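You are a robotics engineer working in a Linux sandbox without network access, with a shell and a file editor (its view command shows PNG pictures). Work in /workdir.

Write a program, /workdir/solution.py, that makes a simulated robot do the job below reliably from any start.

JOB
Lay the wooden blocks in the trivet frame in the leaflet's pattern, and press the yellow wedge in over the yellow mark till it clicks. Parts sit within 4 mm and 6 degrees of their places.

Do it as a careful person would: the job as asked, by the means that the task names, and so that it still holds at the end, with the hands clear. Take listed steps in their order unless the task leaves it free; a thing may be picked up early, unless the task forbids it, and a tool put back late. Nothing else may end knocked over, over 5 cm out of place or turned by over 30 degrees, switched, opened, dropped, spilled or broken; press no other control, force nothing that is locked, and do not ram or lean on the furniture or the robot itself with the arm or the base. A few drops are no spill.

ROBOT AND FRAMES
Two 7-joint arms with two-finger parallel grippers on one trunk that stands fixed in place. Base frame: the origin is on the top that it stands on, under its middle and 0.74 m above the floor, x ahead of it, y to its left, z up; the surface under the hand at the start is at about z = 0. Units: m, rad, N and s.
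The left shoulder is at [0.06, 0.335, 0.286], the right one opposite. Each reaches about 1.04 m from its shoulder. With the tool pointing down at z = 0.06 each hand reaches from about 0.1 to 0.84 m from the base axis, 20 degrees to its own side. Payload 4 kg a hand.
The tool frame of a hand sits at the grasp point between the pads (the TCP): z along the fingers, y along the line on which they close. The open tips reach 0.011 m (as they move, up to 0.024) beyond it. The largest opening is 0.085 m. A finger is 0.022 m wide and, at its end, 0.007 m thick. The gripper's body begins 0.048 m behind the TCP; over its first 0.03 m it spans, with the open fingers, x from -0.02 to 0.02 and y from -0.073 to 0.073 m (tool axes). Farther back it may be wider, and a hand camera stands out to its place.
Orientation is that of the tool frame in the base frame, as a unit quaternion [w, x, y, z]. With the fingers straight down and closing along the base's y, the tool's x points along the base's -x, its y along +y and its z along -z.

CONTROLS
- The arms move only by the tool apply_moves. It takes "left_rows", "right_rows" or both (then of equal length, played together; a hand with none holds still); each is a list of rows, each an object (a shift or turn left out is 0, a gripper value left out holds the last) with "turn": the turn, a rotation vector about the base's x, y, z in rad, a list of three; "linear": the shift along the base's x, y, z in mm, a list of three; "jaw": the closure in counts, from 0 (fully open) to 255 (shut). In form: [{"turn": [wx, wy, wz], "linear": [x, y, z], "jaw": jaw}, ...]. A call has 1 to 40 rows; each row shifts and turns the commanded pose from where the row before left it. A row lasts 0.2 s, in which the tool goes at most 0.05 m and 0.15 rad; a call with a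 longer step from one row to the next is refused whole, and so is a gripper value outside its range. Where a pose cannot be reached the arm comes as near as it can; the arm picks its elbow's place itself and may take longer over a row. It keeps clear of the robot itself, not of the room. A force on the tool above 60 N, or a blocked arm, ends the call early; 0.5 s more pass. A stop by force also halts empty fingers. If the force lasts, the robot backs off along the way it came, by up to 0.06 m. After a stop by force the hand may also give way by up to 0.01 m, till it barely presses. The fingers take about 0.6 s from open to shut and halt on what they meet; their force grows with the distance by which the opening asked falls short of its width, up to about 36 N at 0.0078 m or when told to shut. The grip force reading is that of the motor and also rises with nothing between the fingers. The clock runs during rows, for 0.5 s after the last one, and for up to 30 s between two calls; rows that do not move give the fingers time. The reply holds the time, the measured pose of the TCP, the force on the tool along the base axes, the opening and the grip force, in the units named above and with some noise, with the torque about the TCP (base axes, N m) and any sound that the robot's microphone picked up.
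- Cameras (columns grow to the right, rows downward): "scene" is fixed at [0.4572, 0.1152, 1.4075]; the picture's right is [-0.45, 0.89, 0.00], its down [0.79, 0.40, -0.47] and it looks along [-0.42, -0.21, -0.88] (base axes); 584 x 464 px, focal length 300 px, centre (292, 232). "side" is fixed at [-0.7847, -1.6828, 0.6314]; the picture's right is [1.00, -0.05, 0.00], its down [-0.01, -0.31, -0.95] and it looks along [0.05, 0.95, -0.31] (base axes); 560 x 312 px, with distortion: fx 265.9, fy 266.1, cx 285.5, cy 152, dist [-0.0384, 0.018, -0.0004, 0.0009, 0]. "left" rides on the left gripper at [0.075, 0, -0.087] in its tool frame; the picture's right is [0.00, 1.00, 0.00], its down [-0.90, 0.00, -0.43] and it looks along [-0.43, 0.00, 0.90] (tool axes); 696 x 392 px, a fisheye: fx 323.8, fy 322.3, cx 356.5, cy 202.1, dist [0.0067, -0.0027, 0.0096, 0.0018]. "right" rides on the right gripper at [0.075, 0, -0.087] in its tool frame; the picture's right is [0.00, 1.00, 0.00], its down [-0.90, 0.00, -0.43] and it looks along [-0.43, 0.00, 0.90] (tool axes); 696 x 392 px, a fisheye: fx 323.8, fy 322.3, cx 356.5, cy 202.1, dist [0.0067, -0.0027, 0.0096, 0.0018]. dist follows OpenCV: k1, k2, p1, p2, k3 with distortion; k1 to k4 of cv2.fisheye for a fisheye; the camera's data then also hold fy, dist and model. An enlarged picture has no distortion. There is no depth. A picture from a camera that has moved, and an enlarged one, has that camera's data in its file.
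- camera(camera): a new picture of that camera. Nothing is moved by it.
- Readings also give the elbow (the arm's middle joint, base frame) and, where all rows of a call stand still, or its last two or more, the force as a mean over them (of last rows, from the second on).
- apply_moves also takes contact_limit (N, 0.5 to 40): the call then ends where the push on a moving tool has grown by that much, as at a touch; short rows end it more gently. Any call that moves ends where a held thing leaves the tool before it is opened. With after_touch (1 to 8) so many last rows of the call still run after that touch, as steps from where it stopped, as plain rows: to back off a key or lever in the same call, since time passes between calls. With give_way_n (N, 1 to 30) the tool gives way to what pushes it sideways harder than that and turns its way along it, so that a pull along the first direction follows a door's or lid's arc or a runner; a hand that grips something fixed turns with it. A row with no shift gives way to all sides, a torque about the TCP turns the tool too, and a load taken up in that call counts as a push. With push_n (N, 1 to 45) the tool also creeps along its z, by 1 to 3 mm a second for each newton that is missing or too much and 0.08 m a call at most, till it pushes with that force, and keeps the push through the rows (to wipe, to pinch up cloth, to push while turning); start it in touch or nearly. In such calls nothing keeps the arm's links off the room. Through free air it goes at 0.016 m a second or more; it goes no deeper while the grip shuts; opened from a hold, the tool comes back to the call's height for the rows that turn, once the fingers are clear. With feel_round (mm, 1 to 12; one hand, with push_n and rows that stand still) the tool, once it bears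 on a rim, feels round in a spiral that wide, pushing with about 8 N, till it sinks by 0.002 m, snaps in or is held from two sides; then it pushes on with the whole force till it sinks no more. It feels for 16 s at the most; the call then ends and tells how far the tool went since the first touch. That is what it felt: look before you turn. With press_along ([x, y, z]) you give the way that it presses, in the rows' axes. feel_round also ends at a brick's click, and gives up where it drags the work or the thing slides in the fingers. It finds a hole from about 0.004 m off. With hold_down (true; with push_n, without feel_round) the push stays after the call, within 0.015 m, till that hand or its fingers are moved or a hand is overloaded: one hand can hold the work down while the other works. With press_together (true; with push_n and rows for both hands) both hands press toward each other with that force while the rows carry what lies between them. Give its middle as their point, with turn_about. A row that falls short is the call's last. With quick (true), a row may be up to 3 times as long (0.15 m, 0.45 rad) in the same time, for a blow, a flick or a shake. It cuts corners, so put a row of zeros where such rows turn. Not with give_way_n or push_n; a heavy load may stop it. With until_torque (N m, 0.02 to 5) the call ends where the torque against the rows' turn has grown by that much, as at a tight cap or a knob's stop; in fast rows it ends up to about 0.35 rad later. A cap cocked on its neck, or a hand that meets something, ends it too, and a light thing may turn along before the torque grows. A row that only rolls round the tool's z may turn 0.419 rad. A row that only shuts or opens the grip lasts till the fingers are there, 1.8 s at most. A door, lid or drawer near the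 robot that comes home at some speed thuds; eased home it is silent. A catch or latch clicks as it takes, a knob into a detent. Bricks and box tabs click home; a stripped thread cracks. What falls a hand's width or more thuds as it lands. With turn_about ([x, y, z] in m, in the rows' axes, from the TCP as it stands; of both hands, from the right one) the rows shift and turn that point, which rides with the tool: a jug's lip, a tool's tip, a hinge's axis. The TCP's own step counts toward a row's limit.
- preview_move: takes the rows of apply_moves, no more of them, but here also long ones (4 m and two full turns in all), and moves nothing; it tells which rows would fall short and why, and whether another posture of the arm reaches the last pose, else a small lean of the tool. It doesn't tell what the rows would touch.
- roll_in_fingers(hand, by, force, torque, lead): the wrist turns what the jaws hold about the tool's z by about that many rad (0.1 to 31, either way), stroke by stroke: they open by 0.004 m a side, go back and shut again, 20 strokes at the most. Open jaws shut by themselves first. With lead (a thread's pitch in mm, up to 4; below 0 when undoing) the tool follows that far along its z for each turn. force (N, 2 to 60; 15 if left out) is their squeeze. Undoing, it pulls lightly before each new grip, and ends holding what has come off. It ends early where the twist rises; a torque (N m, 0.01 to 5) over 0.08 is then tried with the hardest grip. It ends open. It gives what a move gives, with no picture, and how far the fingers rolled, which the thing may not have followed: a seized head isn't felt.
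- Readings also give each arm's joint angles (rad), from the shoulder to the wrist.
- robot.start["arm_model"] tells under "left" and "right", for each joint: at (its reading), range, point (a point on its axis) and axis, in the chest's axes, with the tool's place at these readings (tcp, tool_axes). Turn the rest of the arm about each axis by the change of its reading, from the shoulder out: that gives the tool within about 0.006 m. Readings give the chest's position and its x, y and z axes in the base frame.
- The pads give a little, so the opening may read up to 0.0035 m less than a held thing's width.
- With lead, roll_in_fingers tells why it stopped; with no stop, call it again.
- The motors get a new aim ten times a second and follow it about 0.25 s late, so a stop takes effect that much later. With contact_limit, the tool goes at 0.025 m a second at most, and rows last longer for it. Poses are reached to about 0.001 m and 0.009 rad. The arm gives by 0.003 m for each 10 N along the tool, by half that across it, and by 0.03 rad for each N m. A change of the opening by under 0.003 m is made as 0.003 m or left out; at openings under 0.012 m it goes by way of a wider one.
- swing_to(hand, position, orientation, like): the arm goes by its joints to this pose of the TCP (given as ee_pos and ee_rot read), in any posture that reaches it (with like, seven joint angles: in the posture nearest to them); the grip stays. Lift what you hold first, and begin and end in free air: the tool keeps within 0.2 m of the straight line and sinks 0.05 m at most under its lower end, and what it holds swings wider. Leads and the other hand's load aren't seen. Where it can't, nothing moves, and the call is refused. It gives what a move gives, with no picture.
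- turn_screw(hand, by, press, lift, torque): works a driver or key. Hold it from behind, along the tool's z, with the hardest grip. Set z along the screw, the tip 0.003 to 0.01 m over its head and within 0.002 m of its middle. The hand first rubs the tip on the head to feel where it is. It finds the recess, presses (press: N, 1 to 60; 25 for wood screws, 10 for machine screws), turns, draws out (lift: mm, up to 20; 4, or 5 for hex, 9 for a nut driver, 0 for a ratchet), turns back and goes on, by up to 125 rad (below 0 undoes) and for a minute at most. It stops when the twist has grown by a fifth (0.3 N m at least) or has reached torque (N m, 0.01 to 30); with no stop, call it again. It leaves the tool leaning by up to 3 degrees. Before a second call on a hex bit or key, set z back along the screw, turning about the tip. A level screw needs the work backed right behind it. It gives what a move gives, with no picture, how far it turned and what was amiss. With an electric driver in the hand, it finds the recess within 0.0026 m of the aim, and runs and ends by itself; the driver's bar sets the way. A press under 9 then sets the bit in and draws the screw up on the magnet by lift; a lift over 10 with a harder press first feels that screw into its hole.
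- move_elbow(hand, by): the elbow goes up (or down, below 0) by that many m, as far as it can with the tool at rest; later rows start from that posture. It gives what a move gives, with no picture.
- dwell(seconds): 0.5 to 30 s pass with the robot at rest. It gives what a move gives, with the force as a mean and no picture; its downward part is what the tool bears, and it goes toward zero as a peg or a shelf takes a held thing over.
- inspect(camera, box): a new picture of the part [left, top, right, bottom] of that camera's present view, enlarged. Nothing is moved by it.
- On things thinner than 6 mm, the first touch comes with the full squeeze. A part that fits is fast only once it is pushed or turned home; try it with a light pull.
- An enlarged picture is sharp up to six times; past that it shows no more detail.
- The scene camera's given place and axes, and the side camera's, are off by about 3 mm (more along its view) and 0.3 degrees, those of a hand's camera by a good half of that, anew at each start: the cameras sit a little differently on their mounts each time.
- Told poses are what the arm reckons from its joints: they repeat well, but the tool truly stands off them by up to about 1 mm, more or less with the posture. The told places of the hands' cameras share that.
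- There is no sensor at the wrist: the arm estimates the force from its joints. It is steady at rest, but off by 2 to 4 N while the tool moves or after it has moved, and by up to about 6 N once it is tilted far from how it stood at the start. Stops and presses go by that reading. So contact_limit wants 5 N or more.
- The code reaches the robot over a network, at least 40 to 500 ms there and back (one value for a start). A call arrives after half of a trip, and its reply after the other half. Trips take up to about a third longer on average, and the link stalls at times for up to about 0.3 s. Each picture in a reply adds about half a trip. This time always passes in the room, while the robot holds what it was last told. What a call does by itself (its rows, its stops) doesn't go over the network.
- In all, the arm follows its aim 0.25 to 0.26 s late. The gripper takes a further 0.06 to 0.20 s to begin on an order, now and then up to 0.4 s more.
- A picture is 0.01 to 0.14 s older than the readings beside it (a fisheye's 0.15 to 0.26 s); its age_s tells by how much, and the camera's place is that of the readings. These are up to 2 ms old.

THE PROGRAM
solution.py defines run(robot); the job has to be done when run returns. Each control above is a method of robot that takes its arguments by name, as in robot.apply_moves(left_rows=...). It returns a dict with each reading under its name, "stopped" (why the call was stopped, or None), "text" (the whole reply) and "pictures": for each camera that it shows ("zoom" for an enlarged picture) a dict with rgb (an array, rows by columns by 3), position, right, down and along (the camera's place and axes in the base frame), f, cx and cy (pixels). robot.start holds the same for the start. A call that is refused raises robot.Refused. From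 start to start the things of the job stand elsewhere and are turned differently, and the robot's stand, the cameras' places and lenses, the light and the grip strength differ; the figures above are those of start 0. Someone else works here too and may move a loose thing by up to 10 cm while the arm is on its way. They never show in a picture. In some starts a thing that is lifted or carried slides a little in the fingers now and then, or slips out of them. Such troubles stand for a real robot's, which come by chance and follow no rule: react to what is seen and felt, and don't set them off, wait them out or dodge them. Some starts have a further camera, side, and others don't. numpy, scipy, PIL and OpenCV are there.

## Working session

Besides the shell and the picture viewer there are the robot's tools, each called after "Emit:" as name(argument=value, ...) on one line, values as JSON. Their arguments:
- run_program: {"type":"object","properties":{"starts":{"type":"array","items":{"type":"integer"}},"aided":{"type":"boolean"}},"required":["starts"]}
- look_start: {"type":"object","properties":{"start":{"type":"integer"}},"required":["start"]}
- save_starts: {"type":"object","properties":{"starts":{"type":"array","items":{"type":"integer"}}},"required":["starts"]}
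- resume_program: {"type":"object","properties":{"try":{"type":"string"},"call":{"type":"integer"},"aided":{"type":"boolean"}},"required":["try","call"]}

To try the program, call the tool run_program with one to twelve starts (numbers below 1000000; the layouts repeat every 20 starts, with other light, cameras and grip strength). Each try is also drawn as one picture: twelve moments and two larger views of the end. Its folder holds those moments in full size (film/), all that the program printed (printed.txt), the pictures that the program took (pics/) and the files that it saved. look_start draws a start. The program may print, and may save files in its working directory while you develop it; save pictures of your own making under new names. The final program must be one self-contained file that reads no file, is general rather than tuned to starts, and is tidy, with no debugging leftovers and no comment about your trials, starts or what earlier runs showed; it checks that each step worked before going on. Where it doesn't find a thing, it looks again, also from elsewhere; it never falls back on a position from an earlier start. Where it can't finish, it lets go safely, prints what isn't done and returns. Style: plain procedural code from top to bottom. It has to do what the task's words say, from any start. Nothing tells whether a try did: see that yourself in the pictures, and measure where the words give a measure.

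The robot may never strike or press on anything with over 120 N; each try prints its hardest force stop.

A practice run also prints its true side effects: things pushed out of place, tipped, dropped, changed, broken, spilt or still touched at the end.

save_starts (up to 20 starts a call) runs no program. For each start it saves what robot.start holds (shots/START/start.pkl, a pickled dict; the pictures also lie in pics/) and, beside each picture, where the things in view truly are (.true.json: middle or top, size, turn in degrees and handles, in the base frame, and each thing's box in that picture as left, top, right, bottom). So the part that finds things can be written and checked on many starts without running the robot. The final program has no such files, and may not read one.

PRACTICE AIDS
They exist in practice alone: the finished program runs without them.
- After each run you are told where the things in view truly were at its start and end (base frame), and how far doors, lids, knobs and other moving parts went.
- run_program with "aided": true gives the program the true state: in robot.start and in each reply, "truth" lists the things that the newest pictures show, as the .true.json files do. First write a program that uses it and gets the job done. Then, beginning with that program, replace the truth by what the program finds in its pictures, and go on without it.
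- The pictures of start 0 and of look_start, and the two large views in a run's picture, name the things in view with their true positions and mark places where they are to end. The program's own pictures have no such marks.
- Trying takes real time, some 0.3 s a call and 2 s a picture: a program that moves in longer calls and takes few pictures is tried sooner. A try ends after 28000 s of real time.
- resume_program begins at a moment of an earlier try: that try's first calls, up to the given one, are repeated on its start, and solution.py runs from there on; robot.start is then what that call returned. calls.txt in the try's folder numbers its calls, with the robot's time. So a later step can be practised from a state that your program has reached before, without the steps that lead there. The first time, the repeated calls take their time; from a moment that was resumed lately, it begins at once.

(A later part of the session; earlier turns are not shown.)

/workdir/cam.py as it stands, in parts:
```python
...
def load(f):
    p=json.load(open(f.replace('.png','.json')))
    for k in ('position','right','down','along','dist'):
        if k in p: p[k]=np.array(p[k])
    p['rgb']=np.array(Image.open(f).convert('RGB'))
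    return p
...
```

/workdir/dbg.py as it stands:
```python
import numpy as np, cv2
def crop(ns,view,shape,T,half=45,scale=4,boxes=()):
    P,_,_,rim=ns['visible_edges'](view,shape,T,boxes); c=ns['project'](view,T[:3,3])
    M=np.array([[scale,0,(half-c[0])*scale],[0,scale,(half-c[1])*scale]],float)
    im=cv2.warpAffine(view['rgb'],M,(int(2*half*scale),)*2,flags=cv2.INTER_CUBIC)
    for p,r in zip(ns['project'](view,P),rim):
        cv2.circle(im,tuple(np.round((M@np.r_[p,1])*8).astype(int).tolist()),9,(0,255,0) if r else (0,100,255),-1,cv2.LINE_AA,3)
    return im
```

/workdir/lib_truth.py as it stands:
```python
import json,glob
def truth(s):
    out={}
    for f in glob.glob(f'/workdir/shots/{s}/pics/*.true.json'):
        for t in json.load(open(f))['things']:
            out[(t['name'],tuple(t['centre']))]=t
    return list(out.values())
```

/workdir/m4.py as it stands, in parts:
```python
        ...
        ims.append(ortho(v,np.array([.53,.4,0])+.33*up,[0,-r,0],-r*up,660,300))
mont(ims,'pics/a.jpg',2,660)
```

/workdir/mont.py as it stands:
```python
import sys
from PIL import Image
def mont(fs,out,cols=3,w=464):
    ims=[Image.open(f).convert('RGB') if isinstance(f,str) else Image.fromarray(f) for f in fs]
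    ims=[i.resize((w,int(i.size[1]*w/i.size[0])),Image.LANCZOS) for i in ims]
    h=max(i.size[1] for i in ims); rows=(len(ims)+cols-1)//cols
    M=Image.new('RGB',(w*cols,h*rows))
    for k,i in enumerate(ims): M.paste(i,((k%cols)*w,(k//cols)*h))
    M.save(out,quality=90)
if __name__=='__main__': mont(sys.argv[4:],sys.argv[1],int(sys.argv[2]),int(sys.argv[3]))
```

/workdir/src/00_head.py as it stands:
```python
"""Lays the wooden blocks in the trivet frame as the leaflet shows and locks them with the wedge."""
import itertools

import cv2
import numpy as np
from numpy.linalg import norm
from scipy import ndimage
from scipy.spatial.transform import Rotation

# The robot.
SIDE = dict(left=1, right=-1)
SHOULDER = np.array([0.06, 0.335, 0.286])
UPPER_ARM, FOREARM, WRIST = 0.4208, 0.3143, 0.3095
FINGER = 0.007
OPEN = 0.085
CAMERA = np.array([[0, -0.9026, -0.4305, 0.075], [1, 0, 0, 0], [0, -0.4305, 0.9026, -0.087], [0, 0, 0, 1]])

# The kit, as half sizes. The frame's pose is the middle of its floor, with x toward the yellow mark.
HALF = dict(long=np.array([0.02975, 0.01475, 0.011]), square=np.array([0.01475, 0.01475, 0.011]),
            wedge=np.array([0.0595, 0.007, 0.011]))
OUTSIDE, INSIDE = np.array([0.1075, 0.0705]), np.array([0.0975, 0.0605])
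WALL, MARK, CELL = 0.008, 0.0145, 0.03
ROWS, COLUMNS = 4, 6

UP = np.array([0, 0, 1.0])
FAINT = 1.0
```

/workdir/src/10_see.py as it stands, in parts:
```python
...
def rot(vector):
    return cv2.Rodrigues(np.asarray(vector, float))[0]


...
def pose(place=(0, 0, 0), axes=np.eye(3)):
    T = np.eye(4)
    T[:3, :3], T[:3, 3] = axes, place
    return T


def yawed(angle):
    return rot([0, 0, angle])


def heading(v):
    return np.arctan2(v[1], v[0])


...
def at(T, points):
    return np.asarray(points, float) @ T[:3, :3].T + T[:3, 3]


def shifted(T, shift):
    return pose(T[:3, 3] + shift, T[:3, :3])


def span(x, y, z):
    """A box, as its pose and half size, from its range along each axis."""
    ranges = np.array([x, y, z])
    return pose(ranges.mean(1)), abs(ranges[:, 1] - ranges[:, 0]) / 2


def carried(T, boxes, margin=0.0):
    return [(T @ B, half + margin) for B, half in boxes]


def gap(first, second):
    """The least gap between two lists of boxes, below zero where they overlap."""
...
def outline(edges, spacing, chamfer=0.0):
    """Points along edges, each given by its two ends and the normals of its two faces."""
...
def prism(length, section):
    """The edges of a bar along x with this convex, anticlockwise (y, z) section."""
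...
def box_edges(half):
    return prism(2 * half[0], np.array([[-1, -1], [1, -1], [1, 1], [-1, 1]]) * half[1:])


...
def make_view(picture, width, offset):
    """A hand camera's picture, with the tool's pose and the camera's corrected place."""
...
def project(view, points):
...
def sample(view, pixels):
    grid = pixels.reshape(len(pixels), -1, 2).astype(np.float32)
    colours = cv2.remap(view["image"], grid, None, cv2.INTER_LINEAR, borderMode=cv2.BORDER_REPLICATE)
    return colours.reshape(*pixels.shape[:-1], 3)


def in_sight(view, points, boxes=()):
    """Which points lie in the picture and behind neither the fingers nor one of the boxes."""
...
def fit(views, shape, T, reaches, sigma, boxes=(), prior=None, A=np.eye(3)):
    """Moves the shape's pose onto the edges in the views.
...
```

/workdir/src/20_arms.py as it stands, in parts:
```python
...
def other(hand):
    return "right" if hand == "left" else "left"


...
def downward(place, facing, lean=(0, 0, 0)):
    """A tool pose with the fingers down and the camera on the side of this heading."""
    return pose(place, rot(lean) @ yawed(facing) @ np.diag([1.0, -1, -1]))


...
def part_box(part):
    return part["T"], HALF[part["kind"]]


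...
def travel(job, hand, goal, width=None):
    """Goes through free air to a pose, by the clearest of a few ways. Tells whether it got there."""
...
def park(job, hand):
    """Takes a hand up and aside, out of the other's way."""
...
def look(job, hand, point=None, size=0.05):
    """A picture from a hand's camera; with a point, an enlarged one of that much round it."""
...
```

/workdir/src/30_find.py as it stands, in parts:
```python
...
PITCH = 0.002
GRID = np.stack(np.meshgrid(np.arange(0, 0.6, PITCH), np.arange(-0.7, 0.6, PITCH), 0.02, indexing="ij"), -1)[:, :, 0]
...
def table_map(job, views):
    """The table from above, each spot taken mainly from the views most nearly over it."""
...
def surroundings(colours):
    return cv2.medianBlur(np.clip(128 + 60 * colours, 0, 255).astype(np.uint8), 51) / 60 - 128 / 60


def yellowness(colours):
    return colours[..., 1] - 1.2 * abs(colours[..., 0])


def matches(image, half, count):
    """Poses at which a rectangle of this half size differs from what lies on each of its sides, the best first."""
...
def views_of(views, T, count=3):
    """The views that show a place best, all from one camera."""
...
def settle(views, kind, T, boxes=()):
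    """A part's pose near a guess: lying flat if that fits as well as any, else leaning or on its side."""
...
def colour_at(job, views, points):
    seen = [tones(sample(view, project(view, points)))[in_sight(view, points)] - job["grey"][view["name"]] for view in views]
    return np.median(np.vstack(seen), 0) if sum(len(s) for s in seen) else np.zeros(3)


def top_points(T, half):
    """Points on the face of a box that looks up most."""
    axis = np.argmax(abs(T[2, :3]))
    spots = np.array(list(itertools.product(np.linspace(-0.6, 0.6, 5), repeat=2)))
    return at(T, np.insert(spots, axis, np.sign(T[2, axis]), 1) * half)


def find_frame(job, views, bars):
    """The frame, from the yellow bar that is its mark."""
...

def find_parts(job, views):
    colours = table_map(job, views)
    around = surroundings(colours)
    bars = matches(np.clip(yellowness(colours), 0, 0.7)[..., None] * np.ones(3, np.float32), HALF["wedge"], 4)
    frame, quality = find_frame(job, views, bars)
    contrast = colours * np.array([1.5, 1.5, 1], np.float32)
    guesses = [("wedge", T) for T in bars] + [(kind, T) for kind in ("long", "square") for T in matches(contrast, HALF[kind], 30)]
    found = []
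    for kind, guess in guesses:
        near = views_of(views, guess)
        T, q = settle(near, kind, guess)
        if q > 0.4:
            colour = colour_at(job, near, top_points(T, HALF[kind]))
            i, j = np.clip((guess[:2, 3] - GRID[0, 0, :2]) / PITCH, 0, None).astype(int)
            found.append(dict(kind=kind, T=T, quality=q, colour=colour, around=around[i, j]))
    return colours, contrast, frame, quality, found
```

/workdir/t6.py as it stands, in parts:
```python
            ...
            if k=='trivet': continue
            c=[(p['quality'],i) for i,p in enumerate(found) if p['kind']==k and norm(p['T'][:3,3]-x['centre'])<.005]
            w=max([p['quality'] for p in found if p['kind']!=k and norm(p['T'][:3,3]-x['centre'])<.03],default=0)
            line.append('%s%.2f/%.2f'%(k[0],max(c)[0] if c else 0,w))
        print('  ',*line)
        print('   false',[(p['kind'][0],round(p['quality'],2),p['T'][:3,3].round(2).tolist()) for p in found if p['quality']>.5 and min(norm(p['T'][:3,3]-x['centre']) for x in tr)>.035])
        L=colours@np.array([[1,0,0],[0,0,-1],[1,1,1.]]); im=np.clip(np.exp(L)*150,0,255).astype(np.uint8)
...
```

```bash
cd /workdir && python - <<'E'
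s=open('src/30_find.py').read()
a=s.index('def find_parts(')
s=s[:a]+'''def find_parts(job, views):
    colours = table_map(job, views)
    around = surroundings(colours)
    bars = matches(np.clip(yellowness(colours), 0, 0.7)[..., None] * np.ones(3, np.float32), HALF["wedge"], 4)
    frame, quality = find_frame(job, views, bars)
    contrast = colours * np.array([1.5, 1.5, 1], np.float32)
    guesses = [("wedge", T) for T in bars] + [(kind, T) for kind, n in (("long", 20), ("square", 36)) for T in matches(contrast, HALF[kind], n)]
    found = []
    for kind, guess in guesses:
        if gap([(guess, np.full(3, 0.002))], [part_box(part) for part in found if part["quality"] > 0.75]) < 0:
            continue
        near = views_of(views, guess)
        T, q = settle(near, kind, guess)
        if q > 0.4:
            colour = colour_at(job, near, top_points(T, HALF[kind]))
            i, j = np.clip((guess[:2, 3] - GRID[0, 0, :2]) / PITCH, 0, None).astype(int)
            found.append(dict(kind=kind, T=T, quality=q, colour=colour, around=around[i, j]))
    return colours, contrast, frame, quality, found
'''
open('src/30_find.py','w').write(s)
s=open('t6.py').read()
s=s.replace('Pool(8)','Pool(2)').replace("norm(p['T'][:3,3]-x['centre'])<.005]","norm(p['T'][:3,3]-x['centre'])<.007]").replace("round(p['quality'],2),p['T'][:3,3].round(2).tolist())","'%.2f'%p['quality'],'%.2f %.2f %.3f'%tuple(p['T'][:3,3]),'%.2f %.2f %.2f'%tuple(p['colour']))").replace("p['quality']>.5 and","p['quality']>.55 and p['T'][0,3]<.5 and")
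s=s.replace("        print('  ',*line)","""            if c:
                p=found[max(c)[1]]; C.setdefault(x['name'].split()[1],[]).append([*p['colour'],*(p['colour']-p['around']),*(p['T'][:3,3]-x['centre'])*1000, np.degrees(np.arccos(abs(p['T'][2,:3]).max()))-min(x['tilt'],90-x['tilt'])])
        print('  ',*line)""").replace("    ims=[]","    ims=[]; C={}")
s+="    for k,c in C.items(): print(k); print(np.percentile(c,[0,5,50,95,100],axis=0).round(2))\n"
open('t6.py','w').write(s)
E
python t6.py
```

```text
0 t 11.2 frame q 0.83 [-1.64  0.31  1.73] -0.0
   l0.85/0.00 l0.80/0.00 l0.88/0.00 s0.82/0.00 l0.91/0.00 l0.83/0.00 s0.77/0.00 s0.90/0.00 l0.82/0.00 l0.75/0.00 s0.85/0.00 l0.00/0.00 l0.91/0.00 l0.76/0.00 w0.76/0.00
   false [('w', '0.86', '0.35 -0.04 0.019', '0.16 0.91 0.34'), ('s', '0.59', '0.41 -0.63 0.021', '-0.33 0.32 -0.01'), ('s', '0.62', '0.35 -0.62 0.025', '-0.38 0.41 0.01')]
2 t 9.6 frame q 0.81 [-0.1   0.68 -1.78] -0.2
   l0.79/0.00 l0.80/0.00 l0.85/0.00 s0.72/0.00 l0.80/0.00 l0.80/0.00 s0.67/0.00 s0.82/0.00 l0.76/0.00 l0.74/0.00 s0.80/0.00 l0.88/0.00 l0.89/0.00 l0.84/0.00 w0.60/0.00
   false [('w', '0.69', '0.19 -0.11 0.011', '0.17 0.93 0.12'), ('s', '0.61', '0.41 -0.68 0.019', '-0.24 0.25 -0.05'), ('s', '0.66', '0.35 -0.67 0.024', '-0.39 0.37 -0.35')]
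5 t 7.7 frame q 0.80 [0.69 0.98 0.03] -0.1
   l0.84/0.00 l0.80/0.00 l0.86/0.00 s0.68/0.00 l0.85/0.00 l0.84/0.00 s0.78/0.00 s0.94/0.00 l0.86/0.00 l0.78/0.00 s0.82/0.00 l0.87/0.00 l0.79/0.00 l0.83/0.00 w0.72/0.00
   false [('w', '0.67', '0.29 -0.22 0.017', '0.17 0.92 0.45')]
9 t 8.4 frame q 0.86 [0.42 1.99 1.28] 0.1
   l0.83/0.00 l0.69/0.00 l0.88/0.00 s0.67/0.00 l0.86/0.00 l0.87/0.00 s0.74/0.00 s0.86/0.00 l0.91/0.00 l0.82/0.00 s0.83/0.00 l0.76/0.00 l0.86/0.00 l0.90/0.00 w0.82/0.00
   false [('w', '0.83', '0.17 0.03 0.017', '0.22 0.96 -0.00'), ('s', '0.61', '0.41 -0.63 0.017', '-0.17 0.19 -0.12'), ('s', '0.60', '0.35 -0.62 0.025', '-0.50 0.44 -0.69'), ('s', '0.55', '0.35 -0.66 0.018', '-0.21 0.21 -0.44')]
12 t 8.9 frame q 0.77 [-0.02 -1.33 -0.48] -0.3
   l0.82/0.00 l0.84/0.00 l0.85/0.00 s0.75/0.00 l0.82/0.00 l0.90/0.00 s0.43/0.00 s0.82/0.00 l0.81/0.00 l0.83/0.00 s0.75/0.00 l0.00/0.00 l0.79/0.00 l0.69/0.00 w0.87/0.00
   false [('w', '0.86', '0.31 -0.02 0.021', '0.18 1.01 0.18'), ('s', '0.56', '0.35 -0.52 0.024', '-0.25 0.31 -0.44')]
15 t 8.8 frame q 0.84 [-1.13  1.36 -0.05] -0.3
   l0.82/0.00 l0.78/0.00 l0.85/0.00 s0.78/0.00 l0.80/0.00 l0.84/0.00 s0.75/0.00 s0.86/0.00 l0.85/0.00 l0.81/0.00 s0.86/0.00 l0.80/0.00 l0.82/0.00 l0.81/0.00 w0.79/0.00
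   false [('w', '0.93', '0.31 0.00 0.021', '0.22 1.12 0.01'), ('s', '0.63', '0.36 -0.58 0.021', '-0.54 0.43 -0.22'), ('s', '0.55', '0.33 -0.46 0.026', '-0.36 0.31 -0.22'), ('s', '0.57', '0.29 -0.61 0.019', '-0.14 0.21 -0.21'), ('s', '0.60', '0.30 -0.56 0.024', '-0.51 0.41 -0.79')]
16 t 8.0 frame q 0.75 [1.49 0.41 0.7 ] 0.2
   l0.77/0.00 l0.72/0.00 l0.74/0.62 s0.00/0.00 l0.82/0.00 l0.79/0.00 s0.54/0.00 s0.85/0.00 l0.76/0.00 l0.62/0.00 s0.77/0.00 l0.73/0.00 l0.75/0.00 l0.78/0.00 w0.76/0.00
   false [('w', '0.72', '0.28 -0.12 0.015', '0.18 1.02 0.17'), ('s', '0.60', '0.35 -0.62 0.021', '-0.54 0.43 -0.56')]
17 t 7.8 frame q 0.79 [2.18 2.3  2.54] -0.1
   l0.75/0.00 l0.83/0.00 l0.72/0.00 s0.00/0.00 l0.80/0.00 l0.81/0.00 s0.56/0.00 s0.81/0.00 l0.80/0.00 l0.70/0.00 s0.85/0.00 l0.76/0.00 l0.88/0.00 l0.80/0.00 w0.84/0.00
   false [('w', '0.73', '0.24 -0.07 0.013', '0.16 0.93 0.14'), ('s', '0.55', '0.33 -0.45 0.026', '-0.36 0.32 -0.36'), ('s', '0.65', '0.36 -0.58 0.020', '-0.44 0.40 -0.38'), ('s', '0.57', '0.30 -0.56 0.021', '-0.49 0.37 -0.47')]
walnut
[[ 0.11  0.04 -1.08 -0.11 -0.25 -1.03 -1.9  -1.73 -3.3   0.  ]
 [ 0.14  0.05 -0.99  0.02 -0.18 -0.93 -1.48 -1.42 -2.5   0.  ]
 [ 0.23  0.11 -0.74  0.18  0.07 -0.63  0.11  0.44 -0.77  0.  ]
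 [ 0.3   0.16 -0.16  0.24  0.13 -0.31  1.76  1.59  2.06  2.57]
 [ 0.31  0.2   0.06  0.28  0.18 -0.13  2.68  1.63  2.99  2.89]]
maple
[[ -0.05  -0.01   0.2   -0.11  -0.05   0.06  -4.64  -2.24  -2.32 -19.83]
 [ -0.04   0.13   0.23  -0.1   -0.04   0.15  -3.12  -1.41  -1.67   0.  ]
 [  0.11   0.25   0.36   0.09   0.2    0.29   0.34   0.54   0.06   0.  ]
 [  0.14   0.32   0.77   0.14   0.32   0.4    2.9    2.28   3.02  16.27]
 [  0.15   0.35   0.86   0.15   0.35   0.44   4.43   3.31   5.    23.03]]
cherry
[[ 0.49  0.15 -0.91  0.51  0.07 -0.84 -3.01 -1.33 -2.49  0.  ]
 [ 0.51  0.16 -0.79  0.53  0.15 -0.7  -2.59 -0.93 -1.76  0.  ]
 [ 0.7   0.33 -0.5   0.69  0.33 -0.5   0.65  0.34 -0.34  0.  ]
 [ 0.8   0.42 -0.21  0.82  0.42 -0.23  3.22  1.92  1.08  0.  ]
 [ 0.83  0.44  0.13  0.83  0.44 -0.15  3.64  2.16  1.67  5.33]]
wedge
[[ 0.13  0.81  0.22  0.13  0.81  0.13 -2.38 -0.64 -0.8   0.  ]
 [ 0.13  0.86  0.23  0.13  0.86  0.14 -1.99 -0.56 -0.63  0.  ]
 [ 0.14  1.1   0.36  0.15  1.1   0.29  0.57  1.19  0.54  0.  ]
 [ 0.18  1.25  0.63  0.18  1.24  0.38  3.44  1.96  3.16 12.68]
 [ 0.19  1.28  0.78  0.19  1.26  0.39  3.96  2.16  3.81 14.52]]
```

```bash
cd /workdir && cat > src/30_find.py <<'E'
# ---------------------------------------------------------------- finding things

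PITCH = 0.002
GRID = np.stack(np.meshgrid(np.arange(0, 0.6, PITCH), np.arange(-0.7, 0.6, PITCH), 0.02, indexing="ij"), -1)[:, :, 0]
REACHES = [0.006, 0.004, 0.003, 0.002, 0.0015, 0.001, 0.0008]
FREE, FLAT = [0.01, 0.01, 0.002, 0.3, 0.3, 0.3], [0.01, 0.01, 0.002, 1e-4, 1e-4, 0.3]
TAPER = np.array([[-0.004, -0.011], [0.004, -0.011], [0.007, -0.004], [0.007, 0.011], [-0.007, 0.011], [-0.007, -0.004]])
WOODS = dict(maple=(0.1, 0.3), cherry=(0.68, -0.5), walnut=(0.22, -0.6))
PRINT_SCALE, EASEL_TILT = 0.447, np.radians(55)


def ring_edges(half, z, normals):
    """The four edges of a level rectangle; normals gives an edge's faces from its outward direction."""
    size = np.r_[half, 0]
    return [((out - np.cross(UP, out)) * size + z * UP, (out + np.cross(UP, out)) * size + z * UP, *normals(out))
            for out in np.array([[1, 0, 0], [0, 1, 0], [-1, 0, 0], [0, -1, 0]])]


def frame_edges():
    x, y = INSIDE - [MARK, 0]
    return (ring_edges(OUTSIDE, WALL, lambda out: (UP, out)) + ring_edges(OUTSIDE, -0.006, lambda out: (-UP, out))
            + ring_edges(INSIDE, WALL, lambda out: (UP, -out)) + ring_edges(INSIDE, 0, lambda out: (-out, -out))
            + [([x, -y, 0], [x, y, 0], UP, UP)])


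def panel_edges():
    x, y = PRINT_SCALE * (INSIDE - [MARK, 0])
    joints_between_rows = [([-PRINT_SCALE * INSIDE[0], k * y, 0], [x, k * y, 0], UP, UP) for k in (-0.5, 0, 0.5)]
    return ring_edges(PRINT_SCALE * OUTSIDE, 0, lambda out: (UP, -UP)) + joints_between_rows


SHAPE = dict(long=outline(box_edges(HALF["long"]), 0.003, 0.001), square=outline(box_edges(HALF["square"]), 0.003, 0.001),
             wedge=outline(prism(2 * HALF["wedge"][0], TAPER), 0.003, 0.0005),
             frame=outline(frame_edges(), 0.005, 0.0005), panel=outline(panel_edges(), 0.003))


def tones(view, points):
    """The colours at these places as redness, yellowness and lightness, on a log scale."""
    return np.log(sample(view, project(view, points)) + 5) @ np.array([[1, 0, 0], [-1, 1, 1], [0, -1, 0]], np.float32)


def yellowness(colours):
    return colours[..., 1] - 1.2 * abs(colours[..., 0])


def board_grey(views):
    """A camera's rendering of the grey board, the commonest colour in the middle of the table."""
    middle = GRID[(abs(GRID[..., 0] - 0.33) < 0.11) & (abs(GRID[..., 1]) < 0.25)][::7]
    seen = np.vstack([tones(view, middle)[in_sight(view, middle)] for view in views])
    return np.median(seen[norm(seen[:, :2] - np.median(seen[:, :2], 0), axis=1) < 0.08], 0)


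def colour_at(job, views, points):
    seen = np.vstack([tones(view, points)[in_sight(view, points)] - job["grey"][view["name"]] for view in views])
    return np.median(seen, 0) if len(seen) else np.zeros(3)


def table_map(job, views):
    """The table from above, each spot taken mainly from the views most nearly over it."""
    total, weight = 0, 1e-9
    for view in views:
        inward = ndimage.distance_transform_edt(in_sight(view, GRID))
        slant = norm(GRID[..., :2] - view["eye"][:2], axis=2) / view["eye"][2]
        share = (np.minimum(inward / 15, 1) * np.exp(-10 * slant))[..., None]
        total, weight = total + share * (tones(view, GRID) - job["grey"][view["name"]]), weight + share
    return (total / weight).astype(np.float32)


def matches(image, half, angles, count):
    """Where a rectangle differs most from what lies on each of its sides: row, column and angle, the best first."""
    rows, columns = image.shape[:2]
    size, (long, short) = int(np.hypot(rows, columns)), np.round(half[:2] / PITCH).astype(int)
    scores, add_up = [], np.ones((1, 3))
    for angle in angles:
        M = cv2.getRotationMatrix2D((columns / 2, rows / 2), -float(angle), 1)
        M[:, 2] += (size - columns) / 2, (size - rows) / 2
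        turned = cv2.warpAffine(image, M, (size, size))
        end, side = cv2.blur(turned, (2 * short - 3, 3)), cv2.blur(turned, (3, 2 * long - 3))
        steps = [cv2.transform((np.roll(strip, s * (far - 3), axis) - np.roll(strip, s * (far + 3), axis)) ** 2, add_up) ** 0.5
                 for strip, far, axis in ((end, long, 0), (side, short, 1)) for s in (-1, 1)]
        mean, square = (cv2.blur(power, (2 * short - 3, 2 * long - 3)) for power in (turned, turned ** 2))
        score = 1 / sum(1 / (step + 0.01) for step in steps) / np.sqrt(abs(cv2.transform(square - mean ** 2, add_up)) + 0.01)
        scores.append(cv2.warpAffine(score, M, (columns, rows), flags=cv2.INTER_LINEAR | cv2.WARP_INVERSE_MAP))
    best, angle = np.max(scores, 0), np.radians(angles)[np.argmax(scores, 0)]
    peaks = sorted(np.argwhere(best == ndimage.maximum_filter(best, 15)), key=lambda peak: -best[tuple(peak)])
    return [(i, j, angle[i, j]) for i, j in peaks[:count]]


def guesses_on_table(image, kind, count):
    angles = np.arange(0, 90 if kind == "square" else 180, 10)
    return [pose(GRID[i, j], yawed(angle)) for i, j, angle in matches(image, HALF[kind], angles, count)]


def views_of(views, T, count=3):
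    """The views that show a place best, all from one camera."""
    around = at(T, 0.015 * np.r_[np.eye(3), -np.eye(3)])
    showing = sorted((view for view in views if in_sight(view, around).mean() > 0.8),
                     key=lambda view: norm(view["eye"] - T[:3, 3]))
    cameras = [[view for view in showing if view["name"] == hand][:count] for hand in SIDE]
    return max(cameras, key=lambda mine: sum(norm(view["eye"] - T[:3, 3]) ** -4 for view in mine[:2]))


def best_fit(views, kind, guesses, sigma, boxes=()):
    return max((fit(views, SHAPE[kind], T, REACHES, sigma, boxes) for T in guesses), key=lambda result: result[1])


def settle(views, kind, T, boxes=()):
    """A part's pose near a guess: lying flat if that fits as well as any, else leaning or on its side."""
    rolls = range(4) if kind == "wedge" else [0]
    T, quality = best_fit(views, kind, [T @ pose(axes=rot([k * np.pi / 2, 0, 0])) for k in rolls], FLAT, boxes)
    if 0.3 < quality < 0.8:
        turns = [[0.45, 0, 0], [-0.45, 0, 0], [0, 0.35, 0], [0, -0.35, 0], [np.pi / 2, 0, 0], [0, np.pi / 2, 0]]
        guesses = [T] + [T @ pose(axes=rot(turn)) for turn in turns[:dict(wedge=0, long=5, square=6)[kind]]]
        leaning, better = best_fit(views, kind, guesses, FREE, boxes)
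        if better > quality + 0.06:
            return leaning, better - 0.06
    return T, quality


def patch(T, half):
    """Points on the face of a box that looks up most."""
    axis = np.argmax(abs(T[2, :3]))
    spots = np.array(list(itertools.product(np.linspace(-0.6, 0.6, 5), repeat=2)))
    return at(T, np.insert(spots, axis, np.sign(T[2, axis]), 1) * half)


def slot_at(row, column, cells, wood):
    middle = [-INSIDE[0] + CELL * (column + cells / 2), INSIDE[1] - CELL * (row + 0.5), HALF["long"][2]]
    return dict(kind="long" if cells == 2 else "square", wood=wood, T=pose(middle), row=row, filled=False)


def read_panel(job, views, T):
    """The blocks' places in the order of laying, from the picture of the trivet from above. None if it is unclear."""
    def printed(x, y, half):
        return colour_at(job, views, patch(T @ pose([PRINT_SCALE * x, PRINT_SCALE * y, 0]), PRINT_SCALE * np.r_[half, 0]))

    cells = np.array([[printed(*slot_at(row, column, 1, None)["T"][:2, 3], [0.012, 0.012]) for column in range(COLUMNS)]
                      for row in range(ROWS)])
    red, light = [(c - c.min()) / (np.ptp(c) + 1e-6) for c in (cells[..., 0], cells[..., 2])]
    woods = np.where(light > 0.7, "maple", np.where(red > 0.55, "cherry", "walnut"))
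    spread = max(norm(cells[woods == wood] - np.median(cells[woods == wood], 0), axis=1).max() for wood in set(woods.flat))
    if len(set(woods.flat)) < 3 or spread > 0.3 * np.ptp(cells[..., 2]):
        return None
    if yellowness(printed(INSIDE[0] - MARK / 2, 0, [0.004, 0.05])) < yellowness(cells).max():
        return None
    slots = []
    for row in range(ROWS):
        column = 0
        while column < COLUMNS:
            size = 2 if column + 1 < COLUMNS and woods[row, column] == woods[row, column + 1] else 1
            slots.append(slot_at(row, column, size, str(woods[row, column])))
            column += size
    return slots + [dict(kind="wedge", wood="yellow", row=None, filled=False,
                         T=pose([INSIDE[0] - MARK / 2, 0, HALF["wedge"][2]], yawed(np.pi / 2)))]


def read_leaflet(job, views):
    """Looks for the pattern on the leaflet that stands behind the board, and notes where the leaflet is."""
    slope = np.array([np.cos(EASEL_TILT), 0, np.sin(EASEL_TILT)])
    axes = np.column_stack([[0, -1, 0], slope, np.cross([0, -1, 0], slope)])
    across, up = np.meshgrid(np.arange(-0.45, 0.45, PITCH), np.arange(-0.06, 0.3, PITCH), indexing="ij")
    found = []
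    for view, foot in itertools.product(views, (0.48, 0.54)):
        sheet = at(pose([foot, 0, 0], axes), np.stack([across, up, 0 * up], -1))
        for i, j, _ in matches(tones(view, sheet) * in_sight(view, sheet)[..., None], PRINT_SCALE * OUTSIDE, [0], 4):
            T, quality = best_fit([view], "panel", [pose(sheet[i, j], axes)], [0.02, 0.02, 0.02, 0.02, 0.02, 0.05])
            if quality > 0.6:
                near = views_of(views, T)
                found.append((*best_fit(near, "panel", [T], [0.02, 0.02, 0.02, 0.02, 0.02, 0.05]), near))
    for T, quality, near in sorted(found, key=lambda result: -result[1]):
        slots = read_panel(job, near[:2], T) if quality > 0.6 else None
        if slots:
            job["slots"], job["leaflet"] = slots, carried(T, [span((-0.39, 0.07), (-0.08, 0.27), (-0.2, 0))])
            return T, quality, found
    return None, 0, found


def laid_boxes(job, frame):
    return [(frame @ slot["T"], HALF[slot["kind"]]) for slot in job["slots"] if slot["filled"]]


def find_frame(job, views, bars):
    """Finds the frame from the yellow bar that is its mark."""
    guesses = [bar @ pose(axes=yawed(side * np.pi / 2)) @ pose([MARK / 2 - INSIDE[0], 0, 0]) for bar in bars for side in (1, -1)]
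    best = 0.5
    for guess in guesses + [job["frame"]] * (job["frame"] is not None):
        near = views_of(views, guess, 4)
        T, _ = fit(near, SHAPE["frame"], guess, [0.01, 0.008], [0.02, 0.02, 0.001, 1e-4, 1e-4, 0.3], laid_boxes(job, guess))
        T, quality = best_fit(near, "frame", [T], [0.01, 0.01, 0.002, 0.003, 0.003, 0.3], laid_boxes(job, T))
        if quality > best:
            job["frame"], best = T, quality
    return best > 0.5


def misfit(part, slot):
    """How unlikely it is that a thing that was seen is the part for this place."""
    if part["kind"] != slot["kind"]:
        return 100
    off = 0 if part["kind"] == "wedge" else norm((part["colour"] - WOODS[slot["wood"]]) / [0.15, 0.3])
    return off + 8 * max(0.8 - part["quality"], 0)


def find_things(job, views):
    """Finds the frame and the loose parts. Tells whether all that are still needed were there."""
    colours = table_map(job, views)
    around = cv2.medianBlur(np.clip(128 + 60 * colours[..., 2], 0, 255).astype(np.uint8), 51) / 60 - 128 / 60
    bars = guesses_on_table(np.dstack([np.clip(yellowness(colours), 0, 0.7)] * 3), "wedge", 4)
    if not find_frame(job, views, bars):
        return False
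    contrast = colours * np.array([1.5, 1.5, 1], np.float32)
    guesses = [("wedge", T) for T in bars] + [(kind, T) for kind, count in (("long", 22), ("square", 40))
                                              for T in guesses_on_table(contrast, kind, count)]
    mark = carried(job["frame"], [span((INSIDE[0] - MARK, INSIDE[0]), (-INSIDE[1], INSIDE[1]), (-0.02, 0.02))])
    taken, seen = job["leaflet"] + laid_boxes(job, job["frame"]) + mark, []
    for kind, guess in guesses:
        near = views_of(views, guess)
        if not near or gap([(guess, np.full(3, 0.002))], taken) < 0:
            continue
        red, yellow, light = colour = colour_at(job, near, patch(guess, 0.7 * HALF[kind]))
        if red < -0.13 or yellow < -0.1 or (yellowness(colour) > 0.4) != (kind == "wedge"):
            continue
        T, quality = settle(near, kind, guess)
        light -= 0.8 * around[tuple(np.round((guess[:2, 3] - GRID[0, 0, :2]) / PITCH).astype(int))]
        seen.append(dict(kind=kind, T=T, quality=quality, colour=np.array([red, light])))
        if quality > 0.72:
            taken.append(part_box(seen[-1]))
    parts = []
    for part in sorted(seen, key=lambda part: -part["quality"] - 0.1 * (part["kind"] != "square")):
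        if part["quality"] > 0.38 and gap([part_box(part)], [part_box(known) for known in parts]) > -0.006:
            parts.append(part)
    needs = [slot for slot in job["slots"] if not slot["filled"]]
    cost = np.array([[misfit(part, slot) for part in parts] + [6] * len(needs) for slot in needs])
    job["parts"] = [dict(parts[j], wood=needs[i]["wood"]) for i, j in zip(*linear_sum_assignment(cost)) if j < len(parts)]
    job["extra"] = parts
    return len(job["parts"]) == len(needs)


E
sed -i 's/^from scipy.spatial.transform/from scipy.optimize import linear_sum_assignment\nfrom scipy.spatial.transform/' src/00_head.py
cat > t6.py <<'E'
import sys,pickle,time,glob
exec(''.join(open(f'src/{f}.py').read() for f in('00_head','10_see','20_arms','30_find')))
from lib_truth import truth
from multiprocessing import Pool
from mont import mont
cv2.setNumThreads(1)
np.set_printoptions(precision=2,suppress=True,linewidth=150)
def loadv(s):
    d=pickle.load(open(f'runs/008_start{s}/survey.pkl','rb'))
    return [dict(make_view(v,.085,d['offset'][v['name']])) for v in d['views']]
def one(s):
    V=loadv(s); job=dict(slots=[],frame=None,grey={h:board_grey([v for v in V if v['name']==h]) for h in SIDE}); t=time.time()
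    T,q,found=read_leaflet(job,V); t1=time.time()-t
    out=f"{s} leaf t {t1:.1f} q {q:.2f} {None if T is None else (T[:3,3].round(3).tolist(),T[:3,2].round(2).tolist())} {np.array(sorted(f[1] for f in found))[-8:]} "+''.join(x['wood'][0].upper() if x['kind']=='long' else x['wood'][0] for x in job['slots'])
    if T is None: return out
    ok=find_things(job,V); out+=f"\n   t {time.time()-t:.1f} {ok} extra {len(job['extra'])-len(job['parts'])}"
    for p in job['parts']:
        x=min(truth(s),key=lambda x:norm(p['T'][:3,3]-x['centre'])); e=(p['T'][:3,3]-x['centre'])*1000
        good=p['kind'] in x['name'] and (p['wood'] in x['name'] or p['kind']=='wedge')
        if not good or norm(e)>5 or p['quality']<.65: out+=f" | {p['kind']} {p['wood']} {'' if good else 'WRONG '+x['name']} q{p['quality']:.2f} {e.round()} tilt {x['tilt']}"
    pickle.dump({k:job[k] for k in('slots','frame','parts','leaflet')},open(f'/tmp/job{s}.pkl','wb'))
    return out
if __name__=='__main__':
    print('\n'.join(Pool(2).map(one,[0,2,5,9,12,15,16,17])))
E
python t6.py
```

```text
0 leaf t 2.5 q 0.00 None [0.59 0.82 0.84 0.85] 
2 leaf t 2.5 q 0.00 None [0.6  0.69 0.82] 
5 leaf t 2.4 q 0.00 None [0.81 0.85] 
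9 leaf t 2.4 q 0.00 None [0.77 0.83] 
12 leaf t 2.5 q 0.00 None [0.86 0.87] 
15 leaf t 2.4 q 0.00 None [0.74 0.83 0.85] 
16 leaf t 2.5 q 0.00 None [0.52 0.67 0.7  0.71] 
17 leaf t 2.4 q 0.00 None [0.76 0.76 0.79 0.85] 
```

```bash
cd /workdir && cat > t7.py <<'E'
exec(open('t6.py').read().split("if __name__")[0])
from dbg import crop
ims=[]
for s in (0,2,5,9,12,15,16,17):
    V=loadv(s); job=dict(slots=[],frame=None,grey={h:board_grey([v for v in V if v['name']==h]) for h in SIDE})
    _,_,found=read_leaflet(job,V); T,q,near=max(found,key=lambda f:f[1]); print(s,T[:3,3].round(3),T[:3,2],T[:3,0])
    ims.append(crop(globals(),near[0],SHAPE['panel'],T,55,3))
    def printed(x, y, half):
        return colour_at(job, near[:2], patch(T @ pose([PRINT_SCALE * x, PRINT_SCALE * y, 0]), PRINT_SCALE * np.r_[half, 0]))
    if s in(0,5): print(np.array([[printed(*slot_at(row, column, 1, None)["T"][:2, 3], [0.012, 0.012]) for column in range(COLUMNS)] for row in range(2)]).reshape(2,-1))
mont(ims,'pics/a.jpg',4,330)
E
python t7.py
```

```text
0 [ 0.57 -0.2   0.04] [-0.87 -0.02  0.49] [ 0.01 -1.   -0.01]
[[ 0.15  0.05 -0.78  0.1   0.25  0.08  0.11  0.25  0.11  0.52  0.17 -0.57  0.53  0.17 -0.59  0.16  0.4  -0.35]
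 [ 0.64  0.25 -0.78  0.57  0.43 -0.62  0.25  0.39 -0.76  0.57  0.25 -1.17  0.26  0.35 -0.08  0.19  0.66 -0.03]]
2 [ 0.57 -0.24  0.04] [-0.87 -0.03  0.49] [ 0.02 -1.   -0.02]
5 [ 0.59 -0.3   0.04] [-0.86 -0.07  0.5 ] [ 0.06 -1.   -0.03]
[[ 0.14  0.07 -0.27  0.13  0.1  -0.25  0.1   0.27  0.64  0.12  0.26  0.6   0.59  0.2  -0.15  0.53  0.3  -0.11]
 [ 0.11  0.28  0.6   0.63  0.24 -0.22  0.57  0.45 -0.15  0.25  0.36 -0.35  0.49  0.29 -0.58  0.23  0.4   0.45]]
9 [ 0.58 -0.14  0.04] [-0.86 -0.02  0.52] [ 0.02 -1.   -0.01]
12 [ 0.58 -0.13  0.04] [-0.86 -0.01  0.51] [ 0.   -1.   -0.01]
15 [ 0.55 -0.22  0.03] [-0.82 -0.02  0.57] [ 0.01 -1.   -0.02]
16 [ 0.57 -0.2   0.04] [-0.87 -0.    0.5 ] [-0.   -1.   -0.01]
17 [ 0.52 -0.15  0.04] [-0.86  0.03  0.5 ] [-0.04 -1.   -0.01]
```

View /workdir/pics/a.jpg

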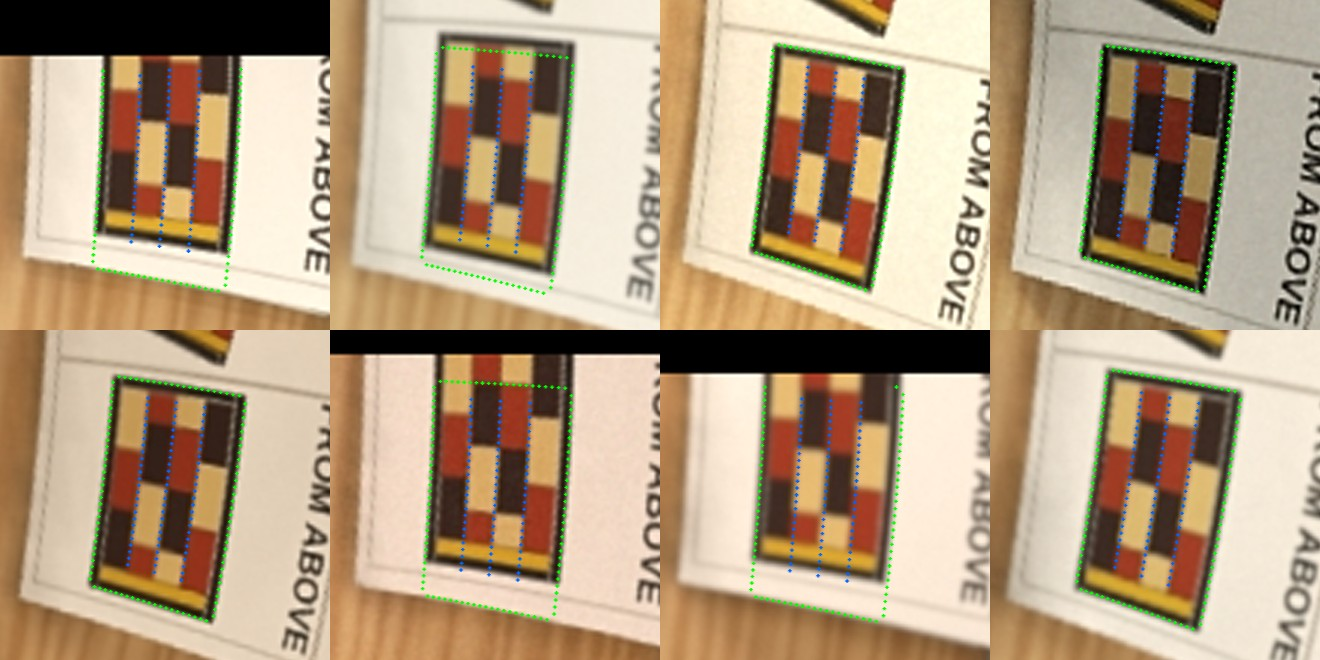

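```bash
cd /workdir && python - <<'E'
s=open('src/30_find.py').read()
a=s.index('def panel_edges'); b=s.index('SHAPE = dict')
s=s[:a]+s[b:]
s=s.replace('frame=outline(frame_edges(), 0.005, 0.0005), panel=outline(panel_edges(), 0.003))','frame=outline(frame_edges(), 0.005, 0.0005),\n             panel=outline(ring_edges(PRINT_SCALE * OUTSIDE, 0, lambda out: (UP, -UP)), 0.003))').replace('np.radians(55)','np.radians(58)')
a=s.index('def read_leaflet'); b=s.index('def laid_boxes')
s=s[:a]+'''def find_panels(views):
    """Poses of dark upright rectangles on the leaflet that stands behind the board, the clearest first."""
    slope = np.array([np.cos(EASEL_TILT), 0, np.sin(EASEL_TILT)])
    axes = np.column_stack([[0, -1, 0], slope, np.cross([0, -1, 0], slope)])
    across, up = np.meshgrid(np.arange(-0.45, 0.45, PITCH), np.arange(-0.06, 0.3, PITCH), indexing="ij")
    found = []
    for view, foot in itertools.product(views, (0.49, 0.55)):
        sheet = at(pose([foot, 0, 0], axes), np.stack([across, up, 0 * up], -1))
        for i, j, _ in matches(tones(view, sheet) * in_sight(view, sheet)[..., None], PRINT_SCALE * OUTSIDE, [0], 4):
            T, quality = best_fit([view], "panel", [pose(sheet[i, j], axes)], UPRIGHT)
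            if quality > 0.6 and in_sight(view, at(T, SHAPE["panel"]["points"])).all():
                found.append((quality, T))
    return [T for _, T in sorted(found, key=lambda result: -result[0])]


def read_leaflet(job, views):
    """Reads the pattern from close by and notes where the leaflet stands. Tells whether it could."""
    for guess in find_panels(views)[:4]:
        hand = "left" if guess[1, 3] > 0 else "right"
        park(job, other(hand))
        if travel(job, hand, downward(guess[:3, 3] + [-0.22, 0, 0.2], -SIDE[hand] * np.pi / 2)):
            view = look(job, hand, guess[:3, 3], 0.08)
            T, quality = best_fit([view], "panel", [guess], UPRIGHT)
            job["slots"] = read_panel(job, [view], T) if quality > 0.6 else []
            if job["slots"]:
                job["leaflet"] = carried(T, [span((-0.39, 0.07), (-0.08, 0.27), (-0.2, 0))])
                return True
    return False


'''+s[b:]
s=s.replace("TAPER = np","UPRIGHT = [0.02, 0.02, 0.02, 0.005, 0.005, 0.005]\nTAPER = np")
s=s.replace('None if it is unclear."""','Empty if it is unclear."""').replace("cells[..., 2]):\n        return None","cells[..., 2]):\n        return []").replace("yellowness(cells).max():\n        return None","yellowness(cells).max():\n        return []")
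open('src/30_find.py','w').write(s)
s=open('t6.py').read()
a=s.index("    T,q,found=read_leaflet"); b=s.index("    ok=find_things")
s=s[:a]+'''    P=find_panels(V); T=P[0]; out=f"{s} {len(P)} {[p[:3,3].round(3).tolist() for p in P[:3]]}"
    job['slots']=pattern(); job["leaflet"] = carried(T, [span((-0.39, 0.07), (-0.08, 0.27), (-0.2, 0))])
'''+s[b:]
s=s.replace("def one(s):","""def pattern():
    out=[]
    for r,row in enumerate(('WMC','mCWm','cWMc','MCW')):
        c=0
        for ch in row:
            n=1+ch.isupper(); out.append(slot_at(r,c,n,dict(w='walnut',m='maple',c='cherry')[ch.lower()])); c+=n
    return out+[dict(kind="wedge", wood="yellow", row=None, filled=False,T=pose([INSIDE[0] - MARK / 2, 0, HALF["wedge"][2]], yawed(np.pi / 2)))]
def one(s):""")
open('t6.py','w').write(s)
E
python t6.py
```

```text
0 3 [[0.577, -0.196, 0.038], [0.567, 0.13, -0.014], [0.603, 0.002, 0.079]]
   t 8.0 True extra 4 | long maple WRONG locking wedge q0.70 [106. -77.   4.] tilt 90
2 5 [[0.578, -0.238, 0.036], [0.584, -0.218, 0.03], [0.56, -0.227, 0.066]]
   t 8.2 True extra 0 | wedge yellow  q0.60 [ 4.  1. -0.] tilt 0
5 6 [[0.592, -0.313, 0.037], [0.591, -0.303, 0.038], [0.567, -0.296, 0.155]]
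   t 7.4 True extra 1 | square maple  q0.68 [2. 0. 5.] tilt 0
9 7 [[0.577, -0.147, 0.037], [0.577, -0.137, 0.038], [0.562, -0.138, 0.148]]
   t 7.0 True extra 2
12 4 [[0.581, -0.134, 0.037], [0.58, -0.144, 0.039], [0.565, -0.136, 0.148]]
   t 7.4 True extra 1 | square maple  q0.43 [-4.  3.  1.] tilt 30 | long maple WRONG long walnut block q0.71 [ 69. -79.   0.] tilt 0
15 6 [[0.538, -0.214, 0.036], [0.542, -0.207, 0.029], [0.542, -0.22, 0.03]]
   t 6.8 True extra 0
16 3 [[0.58, -0.199, 0.037], [0.583, -0.205, 0.03], [0.563, 0.123, 0.017]]
   t 7.8 True extra 1 | square maple  q0.54 [-5. -0.  3.] tilt 0 | square maple  q0.53 [-8.  3.  6.] tilt 90 | long maple  q0.62 [ 1. -1. -1.] tilt 0
17 3 [[0.522, -0.148, 0.039], [0.545, -0.146, -0.004], [0.544, -0.171, -0.003]]
   t 6.9 False extra 0 | square maple  q0.56 [3. 2. 3.] tilt 0
```

```bash
cd /workdir && cat > t7.py <<'E'
exec(open('t6.py').read().split("if __name__")[0])
from dbg import crop
ims=[]
for s,k,c in((0,'long',[.489,.063]),(12,'long',[.478,.267]),(17,'square',[.127,.393])):
    V=loadv(s); job=dict(slots=[],frame=None,grey={h:board_grey([v for v in V if v['name']==h]) for h in SIDE})
    G=guesses_on_table(table_map(job,V)* np.array([1.5, 1.5, 1], np.float32),k,40); g=min(G,key=lambda T:norm(T[:2,3]-c))
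    near=views_of(V,g); T,q=settle(near,k,g); print(g[:3,3],T[:3,3]*1000,q,colour_at(job,near,patch(g,.7*HALF[k])),len(near))
    for v in near[:2]: ims+=[crop(globals(),v,SHAPE[k],g,40,3),crop(globals(),v,SHAPE[k],T,40,3)]
mont(ims,'pics/a.jpg',4,240)
E
python t7.py
```

```text
[0.49 0.06 0.02] [495.81  65.61  22.7 ] 0.5777071625730843 [0.12 0.32 0.32] 2
[0.48 0.27 0.02] [485.63 266.7   21.62] 0.6398246071415902 [0.12 0.36 0.27] 2
[0.12 0.4  0.02] [117.12 396.31  19.98] 0.28767007893880175 [0.08 0.23 0.48] 1
```

View /workdir/pics/a.jpg

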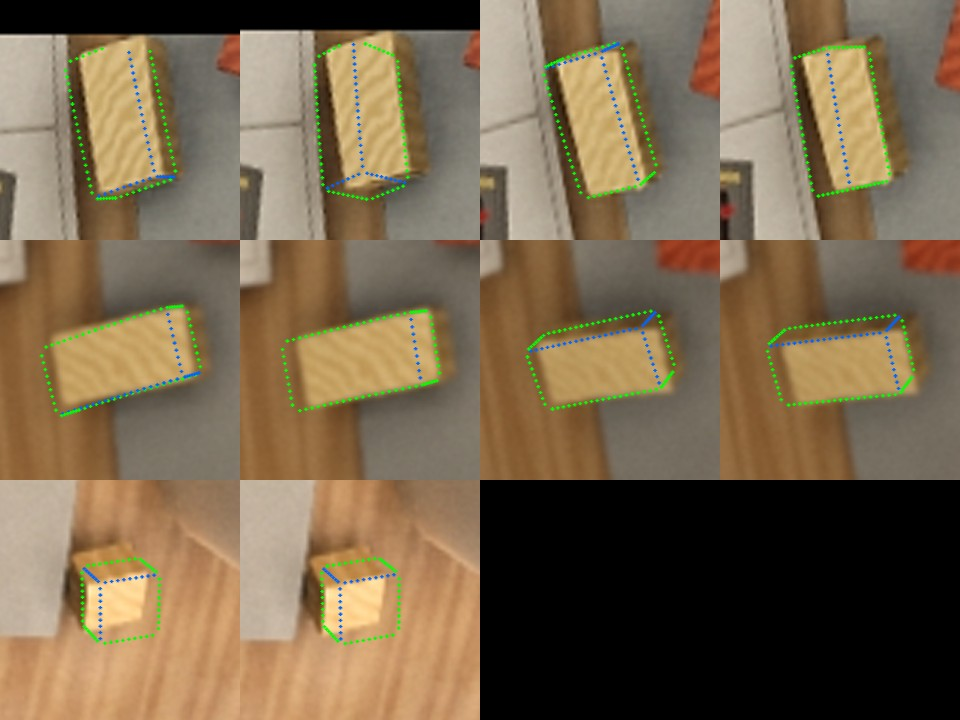

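```bash
cd /workdir && python - <<'E'
s=open('src/30_find.py').read()
a=s.index('def settle('); b=s.index('def patch(')
s=s[:a]+'''def settle(views, kind, T, tries, boxes=()):
    """A part's pose near a guess: lying flat if that fits as well as any, else leaning or on its side."""
    rng, level = np.random.default_rng(0), pose(T[:3, 3], yawed(heading(T[:3, 0])))
    toward_eye = (views[0]["eye"] - T[:3, 3]) / (views[0]["eye"][2] - T[2, 3])
    shifts = [np.zeros(3), 0.008 * toward_eye - 0.008 * UP, 0.016 * toward_eye - 0.014 * UP, -0.009 * UP]
    rolls = [pose(axes=rot([k * np.pi / 2, 0, 0])) for k in range(4 if kind == "wedge" else 1)]
    flat, quality = best_fit(views, kind, [shifted(level, shift) @ roll for shift in shifts for roll in rolls], FLAT, boxes)
    if not 0.25 < quality < 0.78:
        return flat, quality
    guesses = [T, flat]
    for k in range(tries):
        side = rot(np.pi / 2 * np.eye(3)[k // 2 % 2]) if k % 2 and kind != "wedge" else np.eye(3)
        turn = rot(rng.normal(size=3) * ([0.3, 0.1, 0.05] if kind == "wedge" else [0.25, 0.25, 0.15]))
        guesses.append(shifted(flat, rng.normal(size=3) * 0.003 + shifts[k // 4 % 2]) @ pose(axes=turn @ side))
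    leaning, better = best_fit(views, kind, guesses, FREE, boxes)
    return (leaning, better - 0.05) if better - 0.05 > quality else (flat, quality)


'''+s[b:]
s=s.replace("settle(near, kind, guess)","settle(near, kind, guess, 8)")
open('src/30_find.py','w').write(s)
E
python t6.py
```

```text
0 3 [[0.577, -0.196, 0.038], [0.567, 0.13, -0.014], [0.603, 0.002, 0.079]]
   t 10.6 True extra 5
2 5 [[0.578, -0.238, 0.036], [0.584, -0.218, 0.03], [0.56, -0.227, 0.066]]
   t 9.9 True extra 1 | long maple  q0.84 [  4.   1. -10.] tilt 0
5 6 [[0.592, -0.313, 0.037], [0.591, -0.303, 0.038], [0.567, -0.296, 0.155]]
   t 10.5 True extra 6
9 7 [[0.577, -0.147, 0.037], [0.577, -0.137, 0.038], [0.562, -0.138, 0.148]]
   t 9.8 True extra 5
12 4 [[0.581, -0.134, 0.037], [0.58, -0.144, 0.039], [0.565, -0.136, 0.148]]
   t 10.0 True extra 3 | long walnut  q0.90 [ 4. -1. -8.] tilt 0 | wedge yellow  q0.88 [ 1. -1.  7.] tilt 0
15 6 [[0.538, -0.214, 0.036], [0.542, -0.207, 0.029], [0.542, -0.22, 0.03]]
   t 8.6 True extra 3
16 3 [[0.58, -0.199, 0.037], [0.583, -0.205, 0.03], [0.563, 0.123, 0.017]]
   t 10.9 True extra 1 | square maple  q0.53 [-8.  3.  6.] tilt 90 | long maple  q0.65 [ 1. -0. -1.] tilt 0
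17 3 [[0.522, -0.148, 0.039], [0.545, -0.146, -0.004], [0.544, -0.171, -0.003]]
   t 9.4 True extra 3 | square maple  q0.59 [ 2.  2. -0.] tilt 0 | wedge yellow  q0.84 [-2.  1.  5.] tilt 90
```

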